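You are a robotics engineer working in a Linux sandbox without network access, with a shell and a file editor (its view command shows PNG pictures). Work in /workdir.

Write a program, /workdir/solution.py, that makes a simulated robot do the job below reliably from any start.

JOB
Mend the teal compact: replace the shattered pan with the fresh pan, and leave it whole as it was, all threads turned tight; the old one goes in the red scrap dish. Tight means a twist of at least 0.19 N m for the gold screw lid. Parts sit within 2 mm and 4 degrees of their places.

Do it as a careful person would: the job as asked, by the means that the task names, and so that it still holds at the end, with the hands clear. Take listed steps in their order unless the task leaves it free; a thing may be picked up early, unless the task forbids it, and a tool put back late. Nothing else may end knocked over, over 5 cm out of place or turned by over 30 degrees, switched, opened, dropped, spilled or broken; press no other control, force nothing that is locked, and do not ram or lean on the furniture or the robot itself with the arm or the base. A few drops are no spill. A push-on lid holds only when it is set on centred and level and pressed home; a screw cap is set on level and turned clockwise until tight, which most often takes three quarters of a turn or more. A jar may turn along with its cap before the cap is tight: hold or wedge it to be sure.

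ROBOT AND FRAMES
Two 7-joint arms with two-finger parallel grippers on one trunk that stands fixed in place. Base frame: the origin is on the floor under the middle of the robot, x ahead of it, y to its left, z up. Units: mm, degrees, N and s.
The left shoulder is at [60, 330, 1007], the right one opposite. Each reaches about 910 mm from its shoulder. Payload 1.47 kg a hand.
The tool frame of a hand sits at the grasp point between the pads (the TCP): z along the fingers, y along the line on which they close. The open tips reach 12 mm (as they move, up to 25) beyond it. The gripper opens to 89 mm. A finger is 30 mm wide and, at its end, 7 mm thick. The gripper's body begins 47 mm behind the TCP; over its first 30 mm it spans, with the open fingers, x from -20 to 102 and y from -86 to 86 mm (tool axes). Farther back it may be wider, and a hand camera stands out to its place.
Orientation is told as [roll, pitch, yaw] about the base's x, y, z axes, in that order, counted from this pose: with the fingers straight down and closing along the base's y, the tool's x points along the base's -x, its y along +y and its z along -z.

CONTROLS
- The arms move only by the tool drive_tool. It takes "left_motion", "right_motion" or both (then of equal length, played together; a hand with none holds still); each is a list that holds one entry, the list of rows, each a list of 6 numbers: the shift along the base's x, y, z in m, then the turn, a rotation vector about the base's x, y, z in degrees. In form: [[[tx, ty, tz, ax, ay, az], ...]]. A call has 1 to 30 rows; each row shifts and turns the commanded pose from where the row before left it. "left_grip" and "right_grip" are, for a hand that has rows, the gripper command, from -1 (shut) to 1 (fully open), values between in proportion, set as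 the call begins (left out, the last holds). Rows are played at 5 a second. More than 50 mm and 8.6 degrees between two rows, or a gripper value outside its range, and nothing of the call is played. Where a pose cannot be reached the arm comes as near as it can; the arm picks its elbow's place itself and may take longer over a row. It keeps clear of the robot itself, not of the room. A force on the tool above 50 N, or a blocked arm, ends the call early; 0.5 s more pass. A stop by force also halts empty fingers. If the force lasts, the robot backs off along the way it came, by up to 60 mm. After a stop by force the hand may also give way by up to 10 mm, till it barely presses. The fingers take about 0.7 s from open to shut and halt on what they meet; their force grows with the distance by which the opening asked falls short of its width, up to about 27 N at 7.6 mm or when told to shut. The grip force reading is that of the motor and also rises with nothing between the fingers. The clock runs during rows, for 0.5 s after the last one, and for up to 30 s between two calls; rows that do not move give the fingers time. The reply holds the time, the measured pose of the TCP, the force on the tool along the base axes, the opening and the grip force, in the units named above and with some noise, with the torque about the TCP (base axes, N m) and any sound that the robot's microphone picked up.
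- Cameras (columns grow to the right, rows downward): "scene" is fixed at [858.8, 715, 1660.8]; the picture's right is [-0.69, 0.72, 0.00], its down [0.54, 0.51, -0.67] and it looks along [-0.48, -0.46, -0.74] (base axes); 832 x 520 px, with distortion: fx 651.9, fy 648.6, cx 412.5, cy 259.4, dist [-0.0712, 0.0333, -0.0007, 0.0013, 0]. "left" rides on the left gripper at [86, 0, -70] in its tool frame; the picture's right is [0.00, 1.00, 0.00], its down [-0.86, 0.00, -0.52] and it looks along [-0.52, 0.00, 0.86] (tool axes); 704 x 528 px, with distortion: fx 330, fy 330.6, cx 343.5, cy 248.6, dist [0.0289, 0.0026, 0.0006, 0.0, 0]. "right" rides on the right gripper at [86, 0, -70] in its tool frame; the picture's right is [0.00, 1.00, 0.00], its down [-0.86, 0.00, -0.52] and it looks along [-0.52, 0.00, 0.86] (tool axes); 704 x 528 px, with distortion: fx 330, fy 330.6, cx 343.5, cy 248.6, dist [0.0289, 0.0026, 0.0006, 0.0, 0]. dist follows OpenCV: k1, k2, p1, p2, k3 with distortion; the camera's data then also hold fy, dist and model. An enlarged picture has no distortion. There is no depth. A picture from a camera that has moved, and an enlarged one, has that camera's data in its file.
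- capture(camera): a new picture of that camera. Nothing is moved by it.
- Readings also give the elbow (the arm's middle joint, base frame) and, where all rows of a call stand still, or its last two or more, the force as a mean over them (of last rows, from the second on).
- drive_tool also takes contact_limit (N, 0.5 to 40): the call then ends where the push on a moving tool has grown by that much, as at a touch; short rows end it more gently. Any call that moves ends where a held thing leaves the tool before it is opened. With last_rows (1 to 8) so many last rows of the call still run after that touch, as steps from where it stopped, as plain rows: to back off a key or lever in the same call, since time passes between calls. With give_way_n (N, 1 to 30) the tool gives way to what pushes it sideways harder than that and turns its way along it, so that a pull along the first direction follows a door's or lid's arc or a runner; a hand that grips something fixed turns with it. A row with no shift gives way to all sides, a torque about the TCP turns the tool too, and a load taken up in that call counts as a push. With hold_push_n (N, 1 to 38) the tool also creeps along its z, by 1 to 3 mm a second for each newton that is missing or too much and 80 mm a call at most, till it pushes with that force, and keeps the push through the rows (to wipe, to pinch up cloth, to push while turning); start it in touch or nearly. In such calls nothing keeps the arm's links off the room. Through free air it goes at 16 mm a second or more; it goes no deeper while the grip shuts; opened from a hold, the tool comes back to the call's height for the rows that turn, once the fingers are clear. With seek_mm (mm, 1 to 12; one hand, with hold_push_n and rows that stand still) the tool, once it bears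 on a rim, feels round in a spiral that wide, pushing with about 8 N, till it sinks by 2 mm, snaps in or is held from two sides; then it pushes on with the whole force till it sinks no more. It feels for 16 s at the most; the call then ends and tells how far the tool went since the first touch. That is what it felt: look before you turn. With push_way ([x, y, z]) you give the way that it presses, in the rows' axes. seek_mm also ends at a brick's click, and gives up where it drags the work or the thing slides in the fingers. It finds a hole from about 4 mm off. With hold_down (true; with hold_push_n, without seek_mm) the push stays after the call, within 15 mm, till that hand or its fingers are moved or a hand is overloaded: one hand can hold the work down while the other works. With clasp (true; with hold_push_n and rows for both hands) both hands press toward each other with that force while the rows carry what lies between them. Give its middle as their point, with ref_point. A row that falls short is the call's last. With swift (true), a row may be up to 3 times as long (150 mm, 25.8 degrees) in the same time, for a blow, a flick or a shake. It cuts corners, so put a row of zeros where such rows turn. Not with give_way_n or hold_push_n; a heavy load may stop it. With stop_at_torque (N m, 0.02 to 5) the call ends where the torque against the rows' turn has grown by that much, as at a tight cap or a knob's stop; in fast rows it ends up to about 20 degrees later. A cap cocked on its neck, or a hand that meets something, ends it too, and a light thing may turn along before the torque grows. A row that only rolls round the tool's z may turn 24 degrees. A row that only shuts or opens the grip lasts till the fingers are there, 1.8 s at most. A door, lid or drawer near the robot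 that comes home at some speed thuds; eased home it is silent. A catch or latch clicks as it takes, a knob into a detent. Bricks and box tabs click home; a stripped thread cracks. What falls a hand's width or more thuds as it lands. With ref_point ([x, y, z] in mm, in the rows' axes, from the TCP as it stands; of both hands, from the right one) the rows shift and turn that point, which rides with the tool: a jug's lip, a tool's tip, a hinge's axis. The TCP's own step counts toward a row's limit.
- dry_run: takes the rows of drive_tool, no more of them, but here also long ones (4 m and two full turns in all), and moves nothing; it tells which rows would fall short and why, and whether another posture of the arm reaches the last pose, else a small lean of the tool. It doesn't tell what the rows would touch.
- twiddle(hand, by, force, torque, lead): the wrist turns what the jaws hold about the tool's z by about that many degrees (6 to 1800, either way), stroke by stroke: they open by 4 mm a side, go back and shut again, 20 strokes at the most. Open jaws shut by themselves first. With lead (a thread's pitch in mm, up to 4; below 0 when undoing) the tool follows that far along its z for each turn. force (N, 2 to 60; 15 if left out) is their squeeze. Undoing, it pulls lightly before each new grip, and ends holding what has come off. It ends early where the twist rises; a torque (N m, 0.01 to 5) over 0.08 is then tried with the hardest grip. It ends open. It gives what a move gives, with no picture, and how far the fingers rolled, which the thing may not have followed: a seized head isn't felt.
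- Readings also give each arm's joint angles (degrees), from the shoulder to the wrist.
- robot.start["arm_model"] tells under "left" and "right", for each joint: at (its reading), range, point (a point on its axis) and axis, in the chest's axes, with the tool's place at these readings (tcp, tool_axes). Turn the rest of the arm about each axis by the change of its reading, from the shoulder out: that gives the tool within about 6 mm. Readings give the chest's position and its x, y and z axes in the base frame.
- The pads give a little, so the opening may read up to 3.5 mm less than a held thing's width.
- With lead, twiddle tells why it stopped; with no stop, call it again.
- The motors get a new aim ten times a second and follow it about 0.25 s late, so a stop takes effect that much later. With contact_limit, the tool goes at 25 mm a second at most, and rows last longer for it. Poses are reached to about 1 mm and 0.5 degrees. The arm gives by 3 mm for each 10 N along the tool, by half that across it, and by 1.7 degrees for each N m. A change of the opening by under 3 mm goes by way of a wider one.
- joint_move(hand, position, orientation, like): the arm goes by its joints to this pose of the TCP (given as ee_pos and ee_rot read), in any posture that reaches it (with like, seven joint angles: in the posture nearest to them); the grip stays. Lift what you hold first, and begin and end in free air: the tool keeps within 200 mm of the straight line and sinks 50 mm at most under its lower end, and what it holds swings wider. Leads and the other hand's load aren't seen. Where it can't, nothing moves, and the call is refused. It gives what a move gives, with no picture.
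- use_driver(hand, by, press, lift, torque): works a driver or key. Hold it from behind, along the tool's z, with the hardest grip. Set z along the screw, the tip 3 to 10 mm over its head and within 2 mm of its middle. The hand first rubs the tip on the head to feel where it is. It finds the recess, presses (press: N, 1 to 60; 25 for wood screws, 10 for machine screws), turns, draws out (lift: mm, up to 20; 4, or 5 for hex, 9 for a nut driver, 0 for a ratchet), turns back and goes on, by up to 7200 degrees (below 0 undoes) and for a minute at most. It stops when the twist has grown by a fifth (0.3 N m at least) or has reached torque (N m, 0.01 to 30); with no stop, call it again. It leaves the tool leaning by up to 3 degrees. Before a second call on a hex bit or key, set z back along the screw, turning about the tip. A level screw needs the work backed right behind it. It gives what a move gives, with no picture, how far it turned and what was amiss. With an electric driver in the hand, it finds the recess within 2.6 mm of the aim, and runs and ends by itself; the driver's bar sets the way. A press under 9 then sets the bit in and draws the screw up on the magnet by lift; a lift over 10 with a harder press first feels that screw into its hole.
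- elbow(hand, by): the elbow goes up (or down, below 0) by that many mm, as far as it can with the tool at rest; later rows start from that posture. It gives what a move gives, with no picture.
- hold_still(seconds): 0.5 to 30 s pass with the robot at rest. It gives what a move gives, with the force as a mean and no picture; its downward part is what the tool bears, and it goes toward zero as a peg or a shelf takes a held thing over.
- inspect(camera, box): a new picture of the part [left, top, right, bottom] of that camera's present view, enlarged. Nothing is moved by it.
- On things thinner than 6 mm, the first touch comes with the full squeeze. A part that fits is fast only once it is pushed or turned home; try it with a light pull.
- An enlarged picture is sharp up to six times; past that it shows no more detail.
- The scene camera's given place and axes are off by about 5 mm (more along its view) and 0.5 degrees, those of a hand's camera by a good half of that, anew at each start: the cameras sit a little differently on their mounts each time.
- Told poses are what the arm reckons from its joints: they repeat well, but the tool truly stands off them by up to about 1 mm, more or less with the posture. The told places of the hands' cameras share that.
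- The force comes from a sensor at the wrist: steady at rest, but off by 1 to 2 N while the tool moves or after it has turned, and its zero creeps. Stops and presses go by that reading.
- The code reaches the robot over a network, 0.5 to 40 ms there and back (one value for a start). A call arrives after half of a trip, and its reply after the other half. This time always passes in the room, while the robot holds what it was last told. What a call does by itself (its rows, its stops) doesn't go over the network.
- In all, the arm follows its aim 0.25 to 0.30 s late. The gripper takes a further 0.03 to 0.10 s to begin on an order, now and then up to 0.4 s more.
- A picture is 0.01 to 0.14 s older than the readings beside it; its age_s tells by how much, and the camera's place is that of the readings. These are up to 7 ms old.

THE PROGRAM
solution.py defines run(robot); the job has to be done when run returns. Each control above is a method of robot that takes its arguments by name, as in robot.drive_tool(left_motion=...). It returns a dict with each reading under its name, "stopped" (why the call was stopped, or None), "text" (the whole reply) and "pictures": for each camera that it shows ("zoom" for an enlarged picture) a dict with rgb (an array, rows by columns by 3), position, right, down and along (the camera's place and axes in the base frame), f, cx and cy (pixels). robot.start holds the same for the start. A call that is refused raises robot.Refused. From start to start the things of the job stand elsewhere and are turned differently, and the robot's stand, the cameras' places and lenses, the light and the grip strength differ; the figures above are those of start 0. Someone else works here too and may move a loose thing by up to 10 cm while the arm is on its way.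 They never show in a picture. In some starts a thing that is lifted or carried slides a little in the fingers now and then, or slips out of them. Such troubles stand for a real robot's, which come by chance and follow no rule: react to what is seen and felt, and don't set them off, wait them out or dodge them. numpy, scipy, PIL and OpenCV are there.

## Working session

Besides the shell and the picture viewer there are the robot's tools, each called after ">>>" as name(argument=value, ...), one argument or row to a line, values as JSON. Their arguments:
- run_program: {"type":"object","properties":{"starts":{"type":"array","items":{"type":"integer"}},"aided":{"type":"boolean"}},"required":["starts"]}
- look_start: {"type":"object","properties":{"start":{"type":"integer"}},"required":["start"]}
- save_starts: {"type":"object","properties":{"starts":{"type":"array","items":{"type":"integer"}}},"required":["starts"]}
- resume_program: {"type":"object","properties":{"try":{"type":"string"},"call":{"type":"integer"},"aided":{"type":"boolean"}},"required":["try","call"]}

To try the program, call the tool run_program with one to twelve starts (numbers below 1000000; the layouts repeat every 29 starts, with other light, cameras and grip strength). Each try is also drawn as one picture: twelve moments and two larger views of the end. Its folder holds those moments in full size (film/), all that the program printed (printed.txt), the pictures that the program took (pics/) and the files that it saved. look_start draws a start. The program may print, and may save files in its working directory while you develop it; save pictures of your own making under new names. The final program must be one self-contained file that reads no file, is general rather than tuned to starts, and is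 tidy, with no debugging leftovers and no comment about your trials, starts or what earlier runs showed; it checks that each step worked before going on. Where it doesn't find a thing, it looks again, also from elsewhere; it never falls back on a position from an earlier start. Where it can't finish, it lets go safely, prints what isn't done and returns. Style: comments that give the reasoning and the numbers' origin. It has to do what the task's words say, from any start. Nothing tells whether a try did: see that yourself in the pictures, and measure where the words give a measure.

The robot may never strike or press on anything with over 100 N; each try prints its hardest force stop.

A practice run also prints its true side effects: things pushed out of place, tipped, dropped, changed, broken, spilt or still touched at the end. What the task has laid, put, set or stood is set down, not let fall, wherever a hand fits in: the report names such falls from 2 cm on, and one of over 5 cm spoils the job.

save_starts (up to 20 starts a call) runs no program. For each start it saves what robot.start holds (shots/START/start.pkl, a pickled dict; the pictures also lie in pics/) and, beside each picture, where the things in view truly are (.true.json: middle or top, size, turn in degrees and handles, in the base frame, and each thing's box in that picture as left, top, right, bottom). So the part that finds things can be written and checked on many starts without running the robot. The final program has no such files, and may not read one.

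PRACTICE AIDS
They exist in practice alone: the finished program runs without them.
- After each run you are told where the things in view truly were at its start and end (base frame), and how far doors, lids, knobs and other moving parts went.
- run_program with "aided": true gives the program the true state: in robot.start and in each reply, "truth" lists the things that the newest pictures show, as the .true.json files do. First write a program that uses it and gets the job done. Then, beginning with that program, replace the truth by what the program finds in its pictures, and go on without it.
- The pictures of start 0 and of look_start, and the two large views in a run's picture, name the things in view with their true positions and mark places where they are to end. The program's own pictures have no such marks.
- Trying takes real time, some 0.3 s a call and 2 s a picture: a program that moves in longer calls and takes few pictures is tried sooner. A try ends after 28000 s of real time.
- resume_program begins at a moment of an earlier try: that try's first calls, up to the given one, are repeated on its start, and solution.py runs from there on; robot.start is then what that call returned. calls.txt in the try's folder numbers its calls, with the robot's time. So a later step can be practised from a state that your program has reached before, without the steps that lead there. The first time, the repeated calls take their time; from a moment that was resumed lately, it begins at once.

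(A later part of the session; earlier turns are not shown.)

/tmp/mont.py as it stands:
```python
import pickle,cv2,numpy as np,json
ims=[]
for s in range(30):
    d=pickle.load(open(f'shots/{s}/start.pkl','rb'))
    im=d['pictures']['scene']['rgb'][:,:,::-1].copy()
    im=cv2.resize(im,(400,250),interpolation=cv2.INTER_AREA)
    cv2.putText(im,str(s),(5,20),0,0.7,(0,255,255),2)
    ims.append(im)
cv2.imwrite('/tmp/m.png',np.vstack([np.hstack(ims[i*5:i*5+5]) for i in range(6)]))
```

```bash
cd /workdir && sed -n 330,680p dev/final.py
```

```text
        self.close_up = None                           # the last enlarged picture
        self.adopt_pose()

    def read(self, name):
        return np.array(self.reading[f'{self.side}_{name}'], float)

    @property
    def place(self):
        return self.read('ee_pos')

    @property
    def gap(self):
        return float(self.read('finger_gap'))

    @staticmethod
    def tool(yaw, lean):
        """The tool's axes; the robot counts its angles from fingers down with x pointing back."""
        return Rotation.from_euler('xyz', [0, 180 + lean, yaw], degrees=True)

    @property
    def axes(self):
        return Rotation.from_euler('xyz', self.read('ee_rot'), degrees=True) * self.tool(0, 0)

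    @property
    def load(self):
        """The pose of the held part."""
        return Pose(self.place + self.axes.apply(self.hold.top), self.axes.apply(self.hold.axis))

    @load.setter
    def load(self, pose):
        self.hold = Pose(*self.axes.inv().apply([pose.top - self.place, pose.axis]))

    def adopt_pose(self):
        """After a stop the next rows count from where the tool is."""
        self.aim = self.place
        self.aim_turn = Rotation.from_euler('xyz', self.read('ee_rot'), degrees=True)
        self.yaw = self.yaw_at(self.aim, (self.read('ee_rot')[2] - self.yaw_at(self.aim, 0)) % 360)

    def yaw_at(self, place, roll):
        return math.degrees(math.atan2(place[1] - self.shoulder[1], place[0] - self.shoulder[0])) + roll

    def lean_for(self, place):
        """The least lean at which the TCP gets to a place (or to each of many).

        By the arm model the wrist lies 247 mm behind the TCP and 76 mm to its side, and goes up to
        about 650 mm from the shoulder; 641 keeps the elbow a little bent.
        """
        lean = np.radians(np.arange(46))
        out = apart(place, self.shoulder)[..., None] - 247 * np.sin(lean) - 76 * np.cos(lean)
        up = np.asarray(place)[..., 2:] - self.shoulder[2] + 247 * np.cos(lean) - 76 * np.sin(lean)
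        reached = np.hypot(out, up) < 641
        return np.where(reached.any(-1), reached.argmax(-1), 90)

    def within_reach(self, place, lean):
        """The place, drawn toward the shoulder as far as that lean needs."""
        while self.lean_for(place) > lean and apart(place, self.shoulder) > 400:
            place = place + 2 * unit(at_height(self.shoulder - place, 0))
        return place

    def follow(self, path, gap=None, **limits):
        """Plays a path of (place, yaw, lean), a row each. Tells whether one of the limits ended it."""
        grip = {} if gap is None else {f'{self.side}_grip': float(np.clip(gap / 44.5 - 1, -1, 1))}
        stopped = None
        while path and not stopped:
            rows = []
            for place, self.yaw, self.lean in path[:30]:
                turn = Rotation.from_euler('xyz', [0, self.lean, self.yaw], degrees=True)
                rows.append([*(place - self.aim) / 1000, *(turn * self.aim_turn.inv()).as_rotvec(degrees=True)])
                self.aim, self.aim_turn = place, turn
            path = path[30:]
            motion = {f'{self.side}_motion': [np.array(rows).tolist()]}
            self.reading = self.robot.drive_tool(**motion, **grip, **limits)
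            stopped = self.reading['stopped']
        fell_short = np.linalg.norm(self.place - self.aim) > 5
        if stopped or fell_short:
            self.adopt_pose()
        if self.held and self.gap < self.held.width - 8:
            lost, self.held = self.held, None
            raise Mishap(f'the {lost.name} left the fingers')
        if stopped and not limits or fell_short and not stopped:
            raise Mishap(f'the {self.side} arm did not get there ({stopped or "it fell short"})')
        return bool(stopped)

    def move(self, place, yaw=None, lean=None, gap=None, step=30, **limits):
        """A straight move, of step mm and 8 degrees a row at most."""
        start = np.array([*self.aim, self.yaw, self.lean])
        end = np.array([*place, self.yaw if yaw is None else yaw, self.lean if lean is None else lean])
        count = max(np.linalg.norm((end - start)[:3]) / step, np.linalg.norm((end - start)[3:]) / 8, 1)
        path = np.linspace(start, end, math.ceil(count) + 1)[1:]
        return self.follow([(p[:3], p[3], p[4]) for p in path], gap, **limits)

    def settle(self, place):
        """A move in free air that is corrected by the measured pose, till that is right to 0.6 mm."""
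        for _ in range(4):
            self.move(place)
            if np.linalg.norm(self.place - place) < 0.6:
                return
            self.adopt_pose()

    def rise(self, by, **options):
        return self.move(self.aim + by * UP, **options)

    def feel_down(self, z, step=1, limit=2):
        """Goes down to z or to a touch; at 1 mm a row the arm's lag adds only about 4 N."""
        return self.move(at_height(self.aim, z), step=step, contact_limit=limit)

    def turn(self, by, rate, about=None, thread=0.0, **limits):
        """Turns about an upright axis, rate degrees a row, rising along a thread of that pitch."""
        centre = self.aim if about is None else at_height(about, self.aim[2])
        path = [(centre + Rotation.from_euler('z', a, degrees=True).apply(self.aim - centre) + thread * a / 360 * UP,
                 self.yaw + a, self.lean) for a in np.linspace(0, by, math.ceil(abs(by) / rate) + 1)[1:]]
        return self.follow(path, **limits)

    def set_gap(self, gap):
        """Such a row lasts till the fingers are there."""
        self.reading = self.robot.drive_tool(**{f'{self.side}_motion': [[[0.0] * 6]],
                                                f'{self.side}_grip': float(np.clip(gap / 44.5 - 1, -1, 1))})
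        if self.reading['stopped']:
            self.adopt_pose()

    def grip(self, part, pose):
        self.set_gap(0)
        # The pads give by up to 3.5 mm.
        gap = self.gap
        if not -4 < gap - part.width < 2.5:
            self.set_gap(max(gap + 4, part.width + SPARE))
            raise Mishap(f'the fingers did not close on the {part.name} (opening {gap:.0f} mm)')
        self.held, self.load = part, pose

    def release(self):
        self.held = None
        self.set_gap(self.gap + SPARE)

    def unfold(self):
        """From any posture to home, elbow up and wrist in mid range. Tells whether that was possible."""
        try:
            self.reading = self.robot.joint_move(hand=self.side, position=self.home.tolist(),
                                                 orientation=[0, 0, 180], like=[0, 0, 0, 100, 0, 80, 0])
        except self.robot.Refused:
            return False
        self.lean = 0.0
        self.adopt_pose()
        return not self.reading['stopped']

    def withdraw(self):
        if np.linalg.norm(self.aim - self.home) > 5:
            self.move(self.within_reach(self.aim + 50 * UP, self.lean))
            self.move(self.home, 180, 0, step=45)

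    def picture(self):
        return View(self.robot.capture(camera=self.side)['pictures'][self.side], self.axes.apply(self.mount))

    def zoom(self, view, point):
        """An enlarged picture of the 120 mm about a point of the present view."""
        size = np.array(view.rgb.shape[1::-1])
        half = size / 2 * np.clip(120 * view.scale(point) / size[0], 1 / 6, 1)
        middle = np.clip(view.pixel(point), half, size - half)
        reply = self.robot.inspect(camera=self.side, box=[int(v) for v in (*(middle - half), *(middle + half))])
        self.close_up = View(reply['pictures']['zoom'], self.axes.apply(self.mount))
        return self.close_up

    def look(self, part, around, spread=30, slack=12):
        """The part's pose, if it is in view within spread of around and within slack of that height."""
        view = self.picture()
        for guesses in round_places(view, part, around, spread, slack):
            pose = measure(self.zoom(view, guesses[0].top), part, guesses)
            if pose and abs(pose.top[2] - around[2]) < slack + 8:
                return pose
        return None


# ---------------------------------------------------------------------------------------- the job

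class Job:
    def __init__(self, robot):
        self.robot = robot
        self.arms = [Arm(robot, 'left'), Arm(robot, 'right')]
        self.arm = None            # the arm at work; the other waits at home
        self.board = None          # height of the board's top
        self.compact = None        # middle of the compact, at that height
        self.dish = None           # middle of the dish
        self.stand = None          # top of the little stand on which the fresh pan waits
        self.spots = None          # free places on the board
        self.seen = {}             # where each part was last seen or set down
        self.setbacks = 0          # in the present step
        self.steps = [
            ('take off the gold lid', LID, self.lay_lid_aside, self.lid_is_aside),
            ('put the shattered pan in the red dish', OLD, self.scrap_old_pan, self.is_in_dish),
            ('set the fresh pan into the compact', FRESH, self.seat_fresh_pan, self.pan_is_seated),
            ('screw the gold lid on tight', LID, self.close_compact, self.lid_is_home),
        ]
        self.to_do = [step[0] for step in self.steps]
        self.twist = 0.0           # with which the lid was last tightened

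    # ---- finding things

    def in_compact(self, part):
        return self.compact + part.level * UP

    def least_lean(self, arm, places):
        return max(int(arm.lean_for(place + HOVER * UP)) for place in places)

    def best_arm(self, places, keep=0.5):
        """The arm that reaches the places most upright; the one at work may lean keep degrees more."""
        return min(self.arms, key=lambda arm: (self.least_lean(arm, places) - keep * (arm is self.arm),
                                               apart(arm.shoulder, places[0])))

    @property
    def veer(self):
        """After each setback the hand comes from another side, in case something unseen was in the way."""
        return (0, 45, -45)[self.setbacks % 3]

    def use(self, arm):
        if self.arm not in (None, arm):
            self.arm.withdraw()
        self.arm = arm

    def overlook(self, point):
        """Brings a camera 300 mm over a point; with a lean of 12 the fingers are out of its way."""
        self.use(self.best_arm([point], keep=15))
        self.arm.move(self.arm.within_reach(point + [-70, 0, 215], 12), 180, 12, gap=89, step=45)

    def search(self, name, around, find):
        """Looks from above, then from other places, till find returns something."""
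        for shift in ([0, 0, 0], [0, 110, 0], [0, -110, 0], [-100, 0, 0], [70, 0, 0], [0, 0, 80]):
            self.overlook(around + shift)
            found = find()
            if found is not None:
                return found
        raise Stuck(f'the {name} is not to be seen')

    def search_part(self, part, around):
        self.seen[part] = self.search(part.name, around, lambda: self.arm.look(part, around, 220, 15))

    def spot_compact(self, parts, spread, slack):
        """The compact is known by whichever of the parts is uppermost in it, with teal round about."""
        for part in parts:
            pose = self.arm.look(part, self.in_compact(part), spread, slack)
            if pose and teal(self.arm.close_up.band(pose, [30, 33, 36], part.level - BODY, 90)).mean() > 0.2:
                return part, pose
        return None

    def search_compact(self):
        _, pose = self.search('teal compact', self.compact, lambda: self.spot_compact(STACK, 220, 12))
        self.compact = at_height(pose.top, self.board)

    def search_dish(self):
        around = at_height(self.dish, self.board + DISH_RIM / 2)
        self.dish = self.search('red dish', around, lambda: dish_from_above(self.arm.picture(), around))

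    def search_spots(self):
        def find():
            spots = free_spots(self.arm.picture(), self.compact)
            return spots if len(spots) else None
        self.spots = self.search('free part of the board', self.compact, find)

    def hover(self, top, yaw, lean, gap):
        """Brings the empty hand over a part; it comes from the side only when it is high enough."""
        arm = self.arm
        place = top - HOVER * Arm.tool(yaw, lean).apply(UP)
        place = arm.within_reach(at_height(place, max(place[2], self.board + COLLAR.level + HOVER)), lean)
        if arm.aim[2] < place[2] - 5:
            arm.rise(place[2] - arm.aim[2])
        arm.move(place, yaw, lean, gap, step=40)

    def locate(self, part, plan):
        """Gets the hand over a part and returns its pose. plan(pose) gives the arm, yaw and lean.

        A part that is not where it was is followed, and if need be searched for from above.
        """
        for _ in range(TRIES):
            expected = self.seen[part]
            arm, yaw, lean = plan(expected)
            self.use(arm)
            if not arm.calibrated:
                self.calibrate()
            self.hover(expected.top, yaw, lean, part.width + SPARE)
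            pose = arm.look(part, expected.top, 110)
            if pose is None:
                self.setbacks += 1
                self.search_part(part, at_height(expected.top, self.board + 15))
                continue
            self.seen[part] = pose
            if np.linalg.norm(pose.top - expected.top) < 8 and abs(tilt(pose) - tilt(expected)) < 4:
                return pose
        raise Stuck(f'the {part.name} cannot be seen from close by')

    def plan_look(self, pose):
        """For a look alone, the hand stays as it is if it can."""
        arm = self.best_arm([pose.top], keep=10)
        lean = min(self.least_lean(arm, [pose.top]), 30)
        near = arm is self.arm and apart(arm.aim, pose.top) < 60 and arm.aim[2] < self.board + 120
        if near and lean <= arm.lean and 45 < arm.yaw - arm.yaw_at(pose.top, 0) < 315:
            return arm, arm.yaw, arm.lean
        return arm, arm.yaw_at(pose.top, 180 if lean else 180 + self.veer), lean

    def calibrate(self):
        """Finds the camera's true place on the hand by looking at the compact.

        An error of the mount turns with the hand while the compact stays put, so three rolls give
        both, and a check. An error along the tool does not show so; it follows from the known height.
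        """
        arm = self.arm
        for _ in range(3):
            parts, terms, tops = STACK, [], []
            for roll in (270, 180, 90, 135, 225):      # the last two stand in for views spoilt by glare
                self.hover(self.in_compact(LID), arm.yaw_at(self.compact, roll), 0, 89)
                found = self.spot_compact(parts, 40, 15)
                if not found:
                    continue
                parts = [found[0]]
                terms.append(np.c_[np.eye(2), arm.axes.as_matrix()[:2, :2]])
                tops.append(found[1].top)
                if len(tops) < 3:
                    continue
                (x, y, *error), misfit, *_ = np.linalg.lstsq(np.vstack(terms), np.array(tops)[:, :2].ravel(), rcond=None)
                if misfit[0] < 1.5:
                    arm.mount -= [*error, self.in_compact(parts[0])[2] - np.mean(tops, 0)[2]]
                    arm.calibrated = True
                    self.compact = np.array([x, y, self.board])
                    return
            self.search_compact()
        raise Stuck('the compact gives no steady place')

    def find_bench(self):
        """Unfolds the arms and finds the dish, whose red shows from afar; it stands on the board."""
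        views = [View(picture) for picture in self.robot.start['pictures'].values()]
        folded = [arm for arm in self.arms if not arm.unfold()]
        if not all([arm.unfold() for arm in folded]):          # the other arm may have been in the way
            raise Stuck('an arm cannot get to its working posture')
        for inward in (None, 35, 0, 65):
            if inward is not None:
                for arm in self.arms:
                    arm.move(arm.home, 180 - inward * np.sign(arm.shoulder[1]), 35)
                views = [View(self.robot.capture(camera=name)['pictures'][name])
                         for name in ('scene', 'left', 'right')]
                for arm in self.arms:
                    arm.move(arm.home, 180, 0)
            self.dish = dish_from_afar(views)
            if self.dish is not None:
                return
        raise Stuck('the red dish is not to be seen')

    def feel_height(self):
        """A touch on the lid gives the board's height, and with it the camera's height on the hand.

        Opened by 43 mm, the 7 mm fingertips come down on the metal ring and not on the window.
        """
        arm = self.arm
        expected = self.in_compact(LID) + tip_reach(43) * UP
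        arm.set_gap(43)
```

```bash
cd /workdir && sed -n 680,1020p dev/final.py
```

```text
        arm.set_gap(43)
        arm.settle(expected + 16 * UP)
        if not arm.feel_down(expected[2] - 15):
            raise Stuck('the lid is not felt where it is seen')
        error = arm.place[2] - expected[2]
        arm.mount[2] -= error
        self.board += error
        self.compact = at_height(self.compact, self.board)
        arm.rise(25)

    def survey(self):
        """Finds all that the job needs before anything is taken apart."""
        self.find_bench()
        # So far the height is good to about 20 mm, and the compact is only known to be near the dish.
        self.compact = self.dish - DISH_RIM / 2 * UP
        _, lid = self.search('teal compact', self.compact, lambda: self.spot_compact([LID], 250, 30))
        self.compact = lid.top - LID.level * UP
        self.board = self.compact[2]
        self.use(self.best_arm([lid.top]))
        if self.least_lean(self.arm, [lid.top]):
            raise Stuck('the compact is too far off for an upright hand')
        self.calibrate()
        self.feel_height()
        self.seen = {part: Pose(self.in_compact(part), UP) for part in (LID, OLD)}
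        self.search_spots()
        self.search_part(FRESH, self.compact + 15 * UP)
        self.stand = underside(FRESH, self.seen[FRESH])

    # ---- taking up and setting down

    def obstacles(self, part):
        """All else on the board, as upright cylinders: the middle of the top, and the radius."""
        things = [(self.in_compact(COLLAR), COMPACT_RADIUS), (self.stand, FRESH.width / 2),
                  (at_height(self.dish, self.board + DISH_RIM), DISH_SIDE * 0.62)]
        return things + [(pose.top, other.width / 2) for other, pose in self.seen.items() if other is not part]

    def grip_yaw(self, arm, part, pose, goal):
        """A yaw that keeps the open fingers off the neighbours and grips a tilted part where it is level.

        Within that, the camera leads the way to goal.
        """
        way = Rotation.from_euler('z', self.veer, degrees=True).apply(goal - pose.top)

        def cost(roll):
            camera_side, closing = Arm.tool(arm.yaw_at(pose.top, roll), 0).apply(np.eye(3)[:2])
            fingers = pose.top + np.outer([1, -1], closing) * (part.width + SPARE + 7) / 2
            crowding = sum(np.sum(np.maximum(radius + 25 - apart(fingers, top), 0) ** 2)
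                           for top, radius in self.obstacles(part) if top[2] > pose.top[2] - part.bite - 0.5)
            slant = math.degrees(abs(closing @ pose.axis)) if tilt(pose) > 3 else 0
            return crowding + 10 * slant ** 2 - 50 * camera_side @ unit(way)
        return arm.yaw_at(pose.top, min(range(75, 286, 15), key=cost))

    def close_in(self, part, pose):
        """From over the part down around it, and shuts the fingers."""
        arm = self.arm
        # A leaning fingertip's lower corner is deeper than its middle, by half its 30 mm width.
        tips = pose.top - part.bite * pose.axis + 15 * math.sin(math.radians(arm.lean)) * UP
        goal = tips - tip_reach(part.width) * arm.axes.apply(UP)
        arm.settle(at_height(goal, arm.aim[2]))
        if arm.feel_down(goal[2], step=3, limit=3) and arm.place[2] > goal[2] + 1.5:
            raise Mishap(f'a finger met something beside the {part.name}')
        arm.grip(part, pose)

    def lift(self):
        """No higher than needed: a part that slips out then has little way to fall."""
        arm = self.arm
        arm.rise(max(self.board + CARRY - underside(arm.held, arm.load)[2], 6), step=6)

    def pick_up(self, part, goal, most_lean):
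        """Takes up a part. Tells whether this hand can bring it on to goal with at most that lean.

        The lean is the same at both ends, so that a part that lay level arrives level.
        """
        def plan(pose):
            places = [pose.top, goal]
            if self.least_lean(self.best_arm(places), places) > most_lean:
                places = [pose.top]
            arm = self.best_arm(places)
            lean = self.least_lean(arm, places)
            if lean > 30:
                raise Stuck(f'the {part.name} is out of reach')
            return arm, arm.yaw_at(np.mean(places, 0), 180) if lean else self.grip_yaw(arm, part, pose, goal), lean

        self.close_in(part, self.locate(part, plan))
        self.lift()
        return self.least_lean(self.arm, [goal]) <= self.arm.lean <= most_lean

    def stop_short_of(self, place):
        """Carries the part to where the camera sees place beside it."""
        arm = self.arm
        yaw = np.clip(arm.yaw, arm.yaw_at(place, 70), arm.yaw_at(place, 290))
        short = place - 60 * Arm.tool(yaw, 0).apply([1, 0, 0])
        self.carry(arm.within_reach(at_height(short, arm.aim[2]), arm.lean), yaw)

    def carry(self, place, yaw=None):
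        arm, part = self.arm, self.arm.held
        try:
            arm.move(at_height(place, arm.aim[2]), yaw)
        finally:
            self.seen[part] = Pose(at_height(arm.place, self.board + part.height), UP)

    def set_down(self, place, yaw=None, most_tilt=None):
        """Sets the held part's underside on place, by touch, and keeps hold of it."""
        arm, part = self.arm, self.arm.held
        self.carry(arm.place + place - arm.load.top, yaw)
        pose = arm.look(part, arm.load.top, 20)        # it may have slid in the fingers
        arm.load = pose or arm.load
        if most_tilt and (pose is None or tilt(pose) > most_tilt):
            raise Mishap(f'the {part.name} is askew in the fingers')
        goal = arm.place + place - underside(part, arm.load)
        arm.settle(at_height(goal, arm.aim[2]))
        touched = arm.feel_down(goal[2] + 5, step=3, limit=3) or arm.feel_down(goal[2] - 5)
        if touched and arm.place[2] > goal[2] + 2:
            touched = arm.feel_down(goal[2] - 5)       # a stop on sensor noise does not come twice
        self.seen[part] = Pose(place + part.height * UP, UP)
        # On the collar instead of in it, a pan stands 3 mm too high.
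        if not touched or arm.place[2] > goal[2] + 2.2:
            if part is LID:
                self.let_go()                          # caught on the thread, it would take the compact along
            raise Mishap(f'the {part.name} did not come to rest at the expected height')

    def let_go(self):
        self.arm.release()
        self.arm.rise(25)

    def lay_aside(self):
        """Lays the held part on the nearest free spot, if possible one that both arms reach upright."""
        arm, part = self.arm, self.arm.held
        for _ in range(TRIES):
            over = self.spots + (CARRY + HOVER) * UP
            # Beside the part, the opening fingers need 20 mm.
            crowding = sum(np.maximum(radius + part.width / 2 + 20 - apart(self.spots, top), 0)
                           for top, radius in self.obstacles(part))
            cost = (apart(self.spots, arm.place) + 10 * crowding + 20 * sum(a.lean_for(over) for a in self.arms)
                    + 1000 * (arm.lean_for(over) > arm.lean))
            spot = self.spots[cost.argmin()]
            self.stop_short_of(spot)
            rgb = arm.picture().band(Pose(spot, UP), range(4, 30, 2))
            if (red(rgb) | warm(rgb)).mean() < 0.05:           # nothing has been put there meanwhile
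                self.set_down(spot)
                return self.let_go()
            self.spots = self.spots[apart(self.spots, spot) > 30]
            if not len(self.spots):
                break
        raise Stuck(f'there is no free spot for the {part.name}')

    def sight_compact(self, part):
        """With a part in hand, measures the compact afresh: any touch can shift it or the board a little."""
        self.stop_short_of(self.compact)
        pose = self.arm.look(part, self.in_compact(part))
        if pose is None or abs(pose.top[2] - self.in_compact(part)[2]) > 3 or tilt(pose) > 4:
            self.lay_aside()
            self.search_compact()
            raise Mishap('the compact is not where it was')
        self.compact = at_height(pose.top, self.board)

    # ---- the thread

    def regrip(self, roll):
        """Opens, winds the wrist back to that roll and grips the lid again, centred on the thread."""
        arm = self.arm
        arm.release()
        place = self.in_compact(LID) + (tip_reach(LID.width) - LID.bite + 1) * UP
        arm.move(place)
        arm.turn(arm.yaw_at(self.compact, roll) - arm.yaw, 20)
        arm.settle(place)
        arm.grip(LID, Pose(self.in_compact(LID) + UP, UP))

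    def unscrew(self):
        """Takes the lid off the compact, which its frame keeps from turning."""
        # A lid that has only dropped onto the thread, and so stands high, jams when it is turned back.
        # It has to run in a little first.
        run_in = 60 if self.seen[LID].top[2] > self.in_compact(LID)[2] + 1 else 0

        def plan(pose):
            arm = self.best_arm([pose.top])
            return arm, arm.yaw_at(pose.top, 70 + run_in), 0

        pose = self.locate(LID, plan)
        arm = self.arm
        self.compact = at_height(pose.top, self.board)
        self.close_in(LID, pose)
        self.twist = 0.0
        # Two strokes are 80 degrees more than the thread is long. Pressing by 1.2 mm (4 N) keeps the
        # loose compact down in its frame.
        for stroke in range(2):
            if stroke:
                self.regrip(70)
            arm.rise(-1.2)
            if run_in and not stroke:
                arm.turn(-run_in, 7, thread=PITCH, stop_at_torque=0.1)
            if arm.turn(arm.yaw_at(self.compact, 290) - arm.yaw, 12, thread=PITCH, stop_at_torque=0.8):
                raise Stuck('the lid is locked')
        before = arm.aim
        self.lift()
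        # A compact that has come along shows its teal body where the near side of the collar should be.
        view = arm.zoom(arm.picture(), self.in_compact(COLLAR))
        if teal(view.band(Pose(self.in_compact(COLLAR), UP), [24, 24.5, 25], span=30)).mean() > 0.5:
            arm.feel_down(before[2] - 3)
            self.let_go()
            raise Mishap('the lid is still on its thread')

    def screw_down(self):
        """Turns the lid, set on the collar, clockwise till it is tight; returns the twist reached.

        The twist grows by about 0.01 N m a degree at the end, so the strokes stop early, at 0.1, and
        the rest is done in small steps. Three turns are plenty wherever the thread starts.
        """
        arm = self.arm
        for stroke in range(5):
            if stroke:
                self.regrip(300)
            arm.rise(-1.5)                             # 5 N, or the thread would draw the compact up
            if arm.turn(-210, 7, self.compact, PITCH, stop_at_torque=0.1):
                arm.rise(-1)
                while arm.yaw > arm.yaw_at(self.compact, 55):
                    arm.turn(-2, 2, self.compact)
                    if arm.read('torque')[2] > TIGHT:
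                        return arm.read('torque')[2]
        return 0.0

    # ---- the steps, each with its check

    def take_lid(self):
        """Gets the lid into a hand. Tells whether that hand can bring it to the compact upright and level."""
        lid = self.seen[LID]
        if apart(lid.top, self.compact) < 5 and lid.top[2] < self.in_compact(LID)[2] + 5:
            self.unscrew()
            return True
        return self.pick_up(LID, self.in_compact(LID), 0) and tilt(self.arm.load) < 3

    def lay_lid_aside(self):
        self.take_lid()
        self.lay_aside()

    def lid_is_aside(self, pose):
        return all(apart(pose.top, top) > radius + LID.width / 2 for top, radius in self.obstacles(LID))

    def scrap_old_pan(self):
        self.search_dish()
        floor = at_height(self.dish, self.board + DISH_FLOOR)
        if not self.pick_up(OLD, floor, 8):
            return self.lay_aside()
        self.stop_short_of(floor)
        if red(self.arm.picture().band(Pose(floor, UP), range(10, 40, 3))).mean() < 0.85:
            raise Mishap('the dish is not where it was')
        self.set_down(floor)
        self.let_go()

    def is_in_dish(self, pose):
        """In the dish, the pan lies low and has red all round it: behind its top and before its foot."""
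        top, foot = (red(self.arm.close_up.band(pose, [23, 24, 25], depth)) for depth in (0, OLD.height))
        return abs(pose.top[2] - self.board - DISH_FLOOR - OLD.height) < 3 and (top | foot).mean() > 0.8

    def seat_fresh_pan(self):
        seat = self.in_compact(FRESH) - FRESH.height * UP
        if not self.pick_up(FRESH, seat, 6) or tilt(self.arm.load) > 5:
            return self.lay_aside()
        self.sight_compact(COLLAR)
        self.set_down(at_height(self.compact, seat[2]), most_tilt=6)
        self.let_go()

    def pan_is_seated(self, pose):
        """With one side on the collar it would be 1.5 mm too high and tilted by 4 degrees."""
        return (abs(pose.top[2] - self.in_compact(FRESH)[2]) < 1.4 and tilt(pose) < 2.5
                and apart(pose.top, self.compact) < 4)

    def close_compact(self):
        if not self.take_lid():
            return self.lay_aside()
        self.sight_compact(FRESH)
        # Not yet threaded, the lid stands one pitch higher than when tight.
        self.set_down(self.in_compact(LID) + (PITCH - LID.height) * UP, self.arm.yaw_at(self.compact, 300), 3)
        self.twist = self.screw_down()
        self.let_go()

    def lid_is_home(self, pose):
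        """A cocked lid goes tight too, but stays high or askew."""
        return (self.twist > TIGHT and abs(pose.top[2] - self.in_compact(LID)[2]) < PITCH * 0.6
                and apart(pose.top, self.compact) < 4 and tilt(pose) < 2.5)

    def put_down_here(self):
        """The last resort for a part in hand: straight down to a touch, so that it does not fall."""
        with suppress(Mishap):
            self.arm.feel_down(self.board, step=2)
        self.let_go()

    def recover(self):
        """After a mishap, a part that is still in hand goes to a free spot."""
        try:
            if self.arm.held:
                self.lift()
                self.lay_aside()
        except Mishap:
            if self.arm.held:
                self.put_down_here()

    def carry_out(self, task, part, act, worked):
        self.setbacks = 0
        for _ in range(TRIES):
            try:
                act()
            except Mishap as mishap:
                print(f'While trying to {task}: {mishap}.')
                self.setbacks += 1
                self.recover()
            if worked(self.locate(part, self.plan_look)):
                return self.to_do.remove(task)
        raise Stuck(f'{TRIES} attempts to {task} failed')

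    def do(self):
        self.survey()
        for step in self.steps:
            self.carry_out(*step)
        # The dish has been out of sight for a while, and someone else works here too.
        self.overlook(self.dish)
        pose = self.arm.look(OLD, self.seen[OLD].top, 110)
        if not (pose and self.is_in_dish(pose) or self.is_in_dish(self.locate(OLD, self.plan_look))):
            self.to_do.append(self.steps[1][0])
            self.carry_out(*self.steps[1])

    def stand_back(self):
        """Leaves nothing in the fingers and takes the hand away."""
        if self.arm:
            if self.arm.held:
                self.put_down_here()
            self.arm.withdraw()


def run(robot):
    job = Job(robot)
    try:
        job.do()
    except (Stuck, Mishap, robot.Refused) as trouble:
        print(f'Stopped: {trouble}. Not done: {"; ".join(job.to_do)}.')
    try:
        job.stand_back()
    except (Mishap, robot.Refused) as trouble:
        print(f'Not done: taking the hand clear ({trouble}).')
```

```bash
cd /workdir && cat dev/harness.py dev/f_drop.py dev/build.sh; ls dev; ls runs | tail -20
```

```text
# ======================= development harness (never part of the final program) =======================
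import builtins, zlib, traceback
np.set_printoptions(suppress=True, precision=1, linewidth=200)
_LOG = []; _T = {}
_NM = {LID.name: ('gold screw lid', 7), OLD.name: ('shattered pan', 5), FRESH.name: ('fresh pan', 5), COLLAR.name: ('teal compact', 7)}
_KEEP = [v[0] for v in _NM.values()] + ['red scrap dish', 'small work board']
def log(*a): _LOG.append(' '.join(map(str, a)))
def print(*a): log('PRINT', *a); builtins.print(*a)
class _Proxy:
    def __init__(s, robot): s.r = robot; s.start = robot.start; s.Refused = robot.Refused; s.n = 0; s.note(robot.start)
    def note(s, r):
        ch = []
        for t in r.get('truth', []):
            if t['name'] in _KEEP:
                o = _T.get(t['name'])
                if o is None or o['centre'] != t['centre'] or o['tilt'] != t['tilt']: ch.append(f"{t['name'].split()[-2][:5]} {t['centre']} y{t['yaw']} t{t['tilt']}")
                _T[t['name']] = t
        return ch
    def __getattr__(s, name):
        def call(**kw):
            s.n += 1
            r = getattr(s.r, name)(**kw); ch = s.note(r)
            side = kw.get('hand') or next((k.split('_')[0] for k in kw if k.endswith('_motion')), None)
            if side:
                f = [x.name for x in traceback.extract_stack()[-7:-1] if x.name not in ('follow', 'move', 'run', '_run', 'do', 'carry_out', 'w')]
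                log(s.n, side[0], '/'.join(f[-3:]), r['time_s'], r[side + '_ee_pos'], r[side + '_ee_rot'], 'F', r[side + '_ft_force'], 'T', r[side + '_torque'][2], 'gap', r[side + '_finger_gap'], ch or '', (r['stopped'] or '')[:150])
            elif ch: log(s.n, name, ch)
            return r
        return call
_look = Arm.look; _measure = measure; _fit = fit_outline; _Q = []
_best = best_fit
def best_fit(*a):
    q, p = _best(*a); _Q.append(round(float(q), 2))
    return q, p
def w(self, part, around, spread=30, slack=12):
    _Q.clear(); p = _look(self, part, around, spread, slack); t = _T.get(_NM[part.name][0])
    e = None if p is None or t is None else p.top - np.array(t['centre']) - [0, 0, _NM[part.name][1]]
    log('  LOOK', self.side[0], part.name, None if p is None else f'{p.top} tilt {tilt(p):.1f}', 'err', e, 'q', _Q, 'mount', self.mount)
    return p
Arm.look = w
_spot = Job.spot_compact
def spot_compact(self, *a):
    r = _spot(self, *a)
    if r: log('  TEAL %.2f' % teal(self.arm.close_up.band(r[1], [30, 33, 36], r[0].level - BODY, 90)).mean(), r[0].name)
    return r
Job.spot_compact = spot_compact
_run = run
def run(robot):
    p = _Proxy(robot)
    key = zlib.crc32(repr(robot.start['left_ee_pos']).encode())
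    if 'inject' in globals(): inject(p, key)
    try: _run(p)
    finally: open('log.txt', 'w').write('\n'.join(_LOG) + '\n')
import random
def inject(p, key):
    rnd = random.Random(key + SEED); left = [3]
    _move = Arm.move
    def move(self, place, *a, **k):
        if self.held and traceback.extract_stack()[-2].name == 'carry' and left[0] and apart(place, self.aim) > 20 and rnd.random() < 0.45:
            left[0] -= 1; f = rnd.uniform(0.05, 1); part = self.held
            _move(self, self.aim + f * (np.array(place) - self.aim))
            self.held = None; self.set_gap(part.width + 9)
            _move(self, self.aim + 25 * UP); self.set_gap(0)
            log('FAULT drop', part.name, round(f, 2))
            raise Mishap(f'the {part.name} left the fingers')
        return _move(self, place, *a, **k)
    Arm.move = move
SEED = 0
#!/bin/sh
# build.sh [faultfile]: dev build with harness
cd /workdir; cat dev/final.py dev/harness.py $1 > solution.py; python3 -c "import solution"
aided1.py
aided2.py
build.sh
data.py
dist.py
ev.py
f_drop.py
final.py
final_v1.py
harness.py
lib0.py
mont.py
show.py
t1.py
t10.py
t2.py
t3.py
t4.py
t5.py
t6.py
t7.py
t8.py
t9.py
vis.py
016_start2
016_start9
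017_start12
017_start13
017_start3
017_start4
017_start5
017_start6
017_start7
017_start8
018_start3
019_start3
020_start13
020_start14
020_start15
020_start16
020_start17
020_start18
020_start3
020_start7
```

```bash
cd /workdir/dev && cat t7.py; echo ------; cat t8.py; echo ------; cat t9.py; echo ------; cat t10.py; echo -----; cat mont.py
```

```text
import sys,time,json,glob; sys.path.insert(0,'/workdir/dev')
import numpy as np, cv2
from final import *
np.set_printoptions(suppress=True,precision=1)
def load(path,mount):
    j=json.load(open(path[:-4]+'.json')); j['rgb']=cv2.imread(path)[:,:,::-1]
    r,d,a=(np.array(j[k]) for k in('right','down','along'))
    x=-0.856*d-0.517*a; z=-0.517*d+0.856*a
    return View(j,np.array([x,r,z]).T@mount)
P='/workdir/runs/015_start2/pics/'; M=np.array([3,3.1,-5.6])
if __name__=='__main__':
  for w,z in((70,71),(73,74),(76,77)):
    W=load(P+'%03d_right.png'%w,M); Z=load(P+'%03d_zoom.png'%z,M)
    t=np.array([628,-50,789.])
    g=round_places(W,OLD,t,110,12); print('guess',g[0]-t)
    for win in((0.7,0.5,0.35,0.25,0.2,0.2),(1.5,1,0.7,0.5,0.35,0.25,0.2,0.2)):
        q,p=fit_outline(Z,OLD,Pose(t,UP),win); print(' from truth',round(q,2),p.top-t,round(tilt(p),1))
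        q,p=fit_outline(Z,OLD,Pose(g[0],UP),win); print(' from guess',round(q,2),p.top-t,round(tilt(p),1))
------
import sys,time; sys.path.insert(0,'/workdir/dev')
from data import *
import final; from final import *
import collections
from multiprocessing import Pool
cv2.setNumThreads(1)
CAL=pickle.load(open('/tmp/cal.pkl','rb'))
PT={'lid':LID,'old':OLD,'fresh':FRESH,'collar':COLLAR}
Q=[]; _f=final.fit_outline
def f(*a):
    r=_f(*a); Q.append(r); return r
final.fit_outline=f
def rgb(r,k):
    p=pic(r,k); return p
def job(d):
    out=[]; rng=np.random.default_rng(0)
    for i,r in enumerate(load(d)):
        k=subject(r)
        if k is None or 'zoom' not in r or r['tag'].endswith('_grip') or r['tag']=='lid_set': continue
        c=CAL[d,r['side']]; sh=-(r['R'].apply(c[:3])+[c[3],c[4],0])
        W=View(rgb(r,'wide'),sh); Z=View(rgb(r,'zoom'),sh); T=true(r,k)
        g=round_places(W,PT[k],T+rng.uniform(-3,3,3),30,12,[UP])
        near=[j for j,x in enumerate(g) if np.linalg.norm(W.pixel(x[0].top)-W.pixel(T))<12*W.scale(T)]
        if not near: out.append((d[-7:],r['tag'],-1,0,np.full(3,np.nan),np.nan,False)); continue
        Q.clear(); p=measure(Z,PT[k],g[near[0]]); q,b=max(Q,key=lambda x:x[0])
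        out.append((d[-7:],r['tag'],near[0],q,b.top-T,tilt(b),p is not None))
    return out
if __name__=='__main__':
    t=time.time()
    with Pool(2) as P: R=sum(P.map(job,RUNS),[])
    S=collections.defaultdict(list)
    for x in R: S[x[1]].append(x)
    for k,x in S.items():
        e=np.array([y[4] for y in x])
        print(k,len(x),'ok',sum(y[6] for y in x),'rank',max(y[2] for y in x),min(y[2] for y in x),'q',np.round(np.percentile([y[3] for y in x],[0,50]),2),'emax',np.nanmax(abs(e),0).round(1),'tilt',np.nanmax([y[5] for y in x]).round(1))
    for x in R:
        if not x[6] or abs(x[4]).max()>1.6: print(x)
    print(time.time()-t)
------
"""in-hand fresh pan: error along the camera direction, against the grasp-time estimate (from logs)"""
import sys,os,re,pickle; sys.path.insert(0,'/workdir/dev')
from t7 import *
import final
def cases():
    out=[]
    for d in sorted(glob.glob('/workdir/runs/01[67]_*')+glob.glob('/workdir/runs/020_*')):
        L=open(d+'/log.txt').read().split('\n'); last=None; hold=None
        zs=[(f,json.load(open(f))) for f in sorted(glob.glob(d+'/pics/*_zoom.json'))]
        for i,l in enumerate(L):
            m=re.match(r'\d+ ([lr]) (\S+) \S+ (\[.*?\]) (\[.*?\])',l)
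            if m:
                pos=np.array(eval(m.group(3))); R=Rotation.from_euler('xyz',eval(m.group(4)),degrees=True)*Arm.tool(0,0); what=m.group(2)
                if 'close_in/grip' in what and last: hold=(R.inv().apply(last[0]-pos),last[1])
            m=re.match(r'  LOOK . fresh pan \[(.*?)\] tilt (\S+).*mount \[(.*?)\]',l)
            if m:
                top=np.array(m.group(1).split(),float); mount=np.array(m.group(3).split(),float)
                if 'set_down/carry' in what and hold and hold[1]<2:
                    cam=pos+R.apply([86,0,-70])
                    f,j=min(zs,key=lambda z:np.linalg.norm(z[1]['position']-cam)+np.linalg.norm(load(z[0][:-4]+'png',mount).pixel(top)-[352,264])/50 if np.linalg.norm(z[1]['position']-cam)<3 else 99)
                    out.append((f[:-4]+'png',mount,pos,R,hold[0]))
                else: last=(top,float(m.group(2)))
    return out
if not os.path.exists('/tmp/ihc.pkl'): pickle.dump(cases(),open('/tmp/ihc.pkl','wb'))
for f,mount,pos,R,hold in pickle.load(open('/tmp/ihc.pkl','rb')):
    Z=load(f,mount); t=pos+R.apply(hold)
    q,p=best_fit(Z,FRESH,round_places(Z,FRESH,t,10,12)[0])
    e=R.inv().apply(p.top-t); ray=R.inv().apply(unit(t-Z.eye)); across=np.cross(ray,[0,1,0])
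    print(f[14:25],'q %.2f'%q,'err tool',e,'along %.1f across %.1f'%(e@ray,e@across),'tilt %.1f'%tilt(p),'hold',hold)
------
"""false fits: every part type on every zoom, at several wrong expected heights"""
import sys,time; sys.path.insert(0,'/workdir/dev')
from data import *
import final; from final import *
import collections
from multiprocessing import Pool
cv2.setNumThreads(1)
CAL=pickle.load(open('/tmp/cal.pkl','rb'))
PT={'lid':LID,'old':OLD,'fresh':FRESH,'collar':COLLAR}
def job(d):
    out=[]
    for i,r in enumerate(load(d)):
        k=subject(r)
        if r['tag'] not in('lid_on','old','seat','fresh','fresh_put_left','done','lid','old_put_left'): continue
        c=CAL[d,r['side']]; sh=-(r['R'].apply(c[:3])+[c[3],c[4],0])
        W=View(pic(r,'wide'),sh); Z=View(pic(r,'zoom'),sh); T=true(r,k)
        for n,part in PT.items():
          for dz in ((-14,14) if n==k else (0,)):
            around=T+dz*UP
            for g in round_places(W,part,around,30,12)[:1]:
                q,p=best_fit(Z,part,g)
                if np.linalg.norm(p.top-true(r,n))>2.5 and tilt(p)<45 and looks_like(Z,part,p) and abs(p.top[2]-around[2])<20:
                    out.append((r['tag'],n,round(q,2),(p.top-T).round(0).tolist(),round(tilt(p))))
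    return out
if __name__=='__main__':
    with Pool(2) as P: R=sum(P.map(job,RUNS[::2]),[])
    S=collections.defaultdict(list)
    for x in R: S[x[:2]].append(x[2:])
    for k,x in S.items(): print(k,len(x),sorted(x)[::-1][:3])
-----
import sys,cv2,numpy as np
# usage: mont.py out cols scale rot files...
out,cols,scale,rot=sys.argv[1],int(sys.argv[2]),float(sys.argv[3]),int(sys.argv[4])
ims=[]
for f in sys.argv[5:]:
    im=cv2.imread(f)
    if rot: im=im[::-1,::-1].copy()
    im=cv2.resize(im,None,fx=scale,fy=scale,interpolation=cv2.INTER_AREA if scale<1 else cv2.INTER_CUBIC)
    cv2.putText(im,'/'.join(f.split('/')[-3:]).replace('pics/',''),(5,15),0,0.45,(0,255,255),1)
    ims.append(im)
h=max(i.shape[0] for i in ims); w=max(i.shape[1] for i in ims)
rows=(len(ims)+cols-1)//cols
M=np.zeros((rows*h,cols*w,3),np.uint8)
for k,i in enumerate(ims):
    M[k//cols*h:k//cols*h+i.shape[0],k%cols*w:k%cols*w+i.shape[1]]=i
cv2.imwrite(out,M)
```

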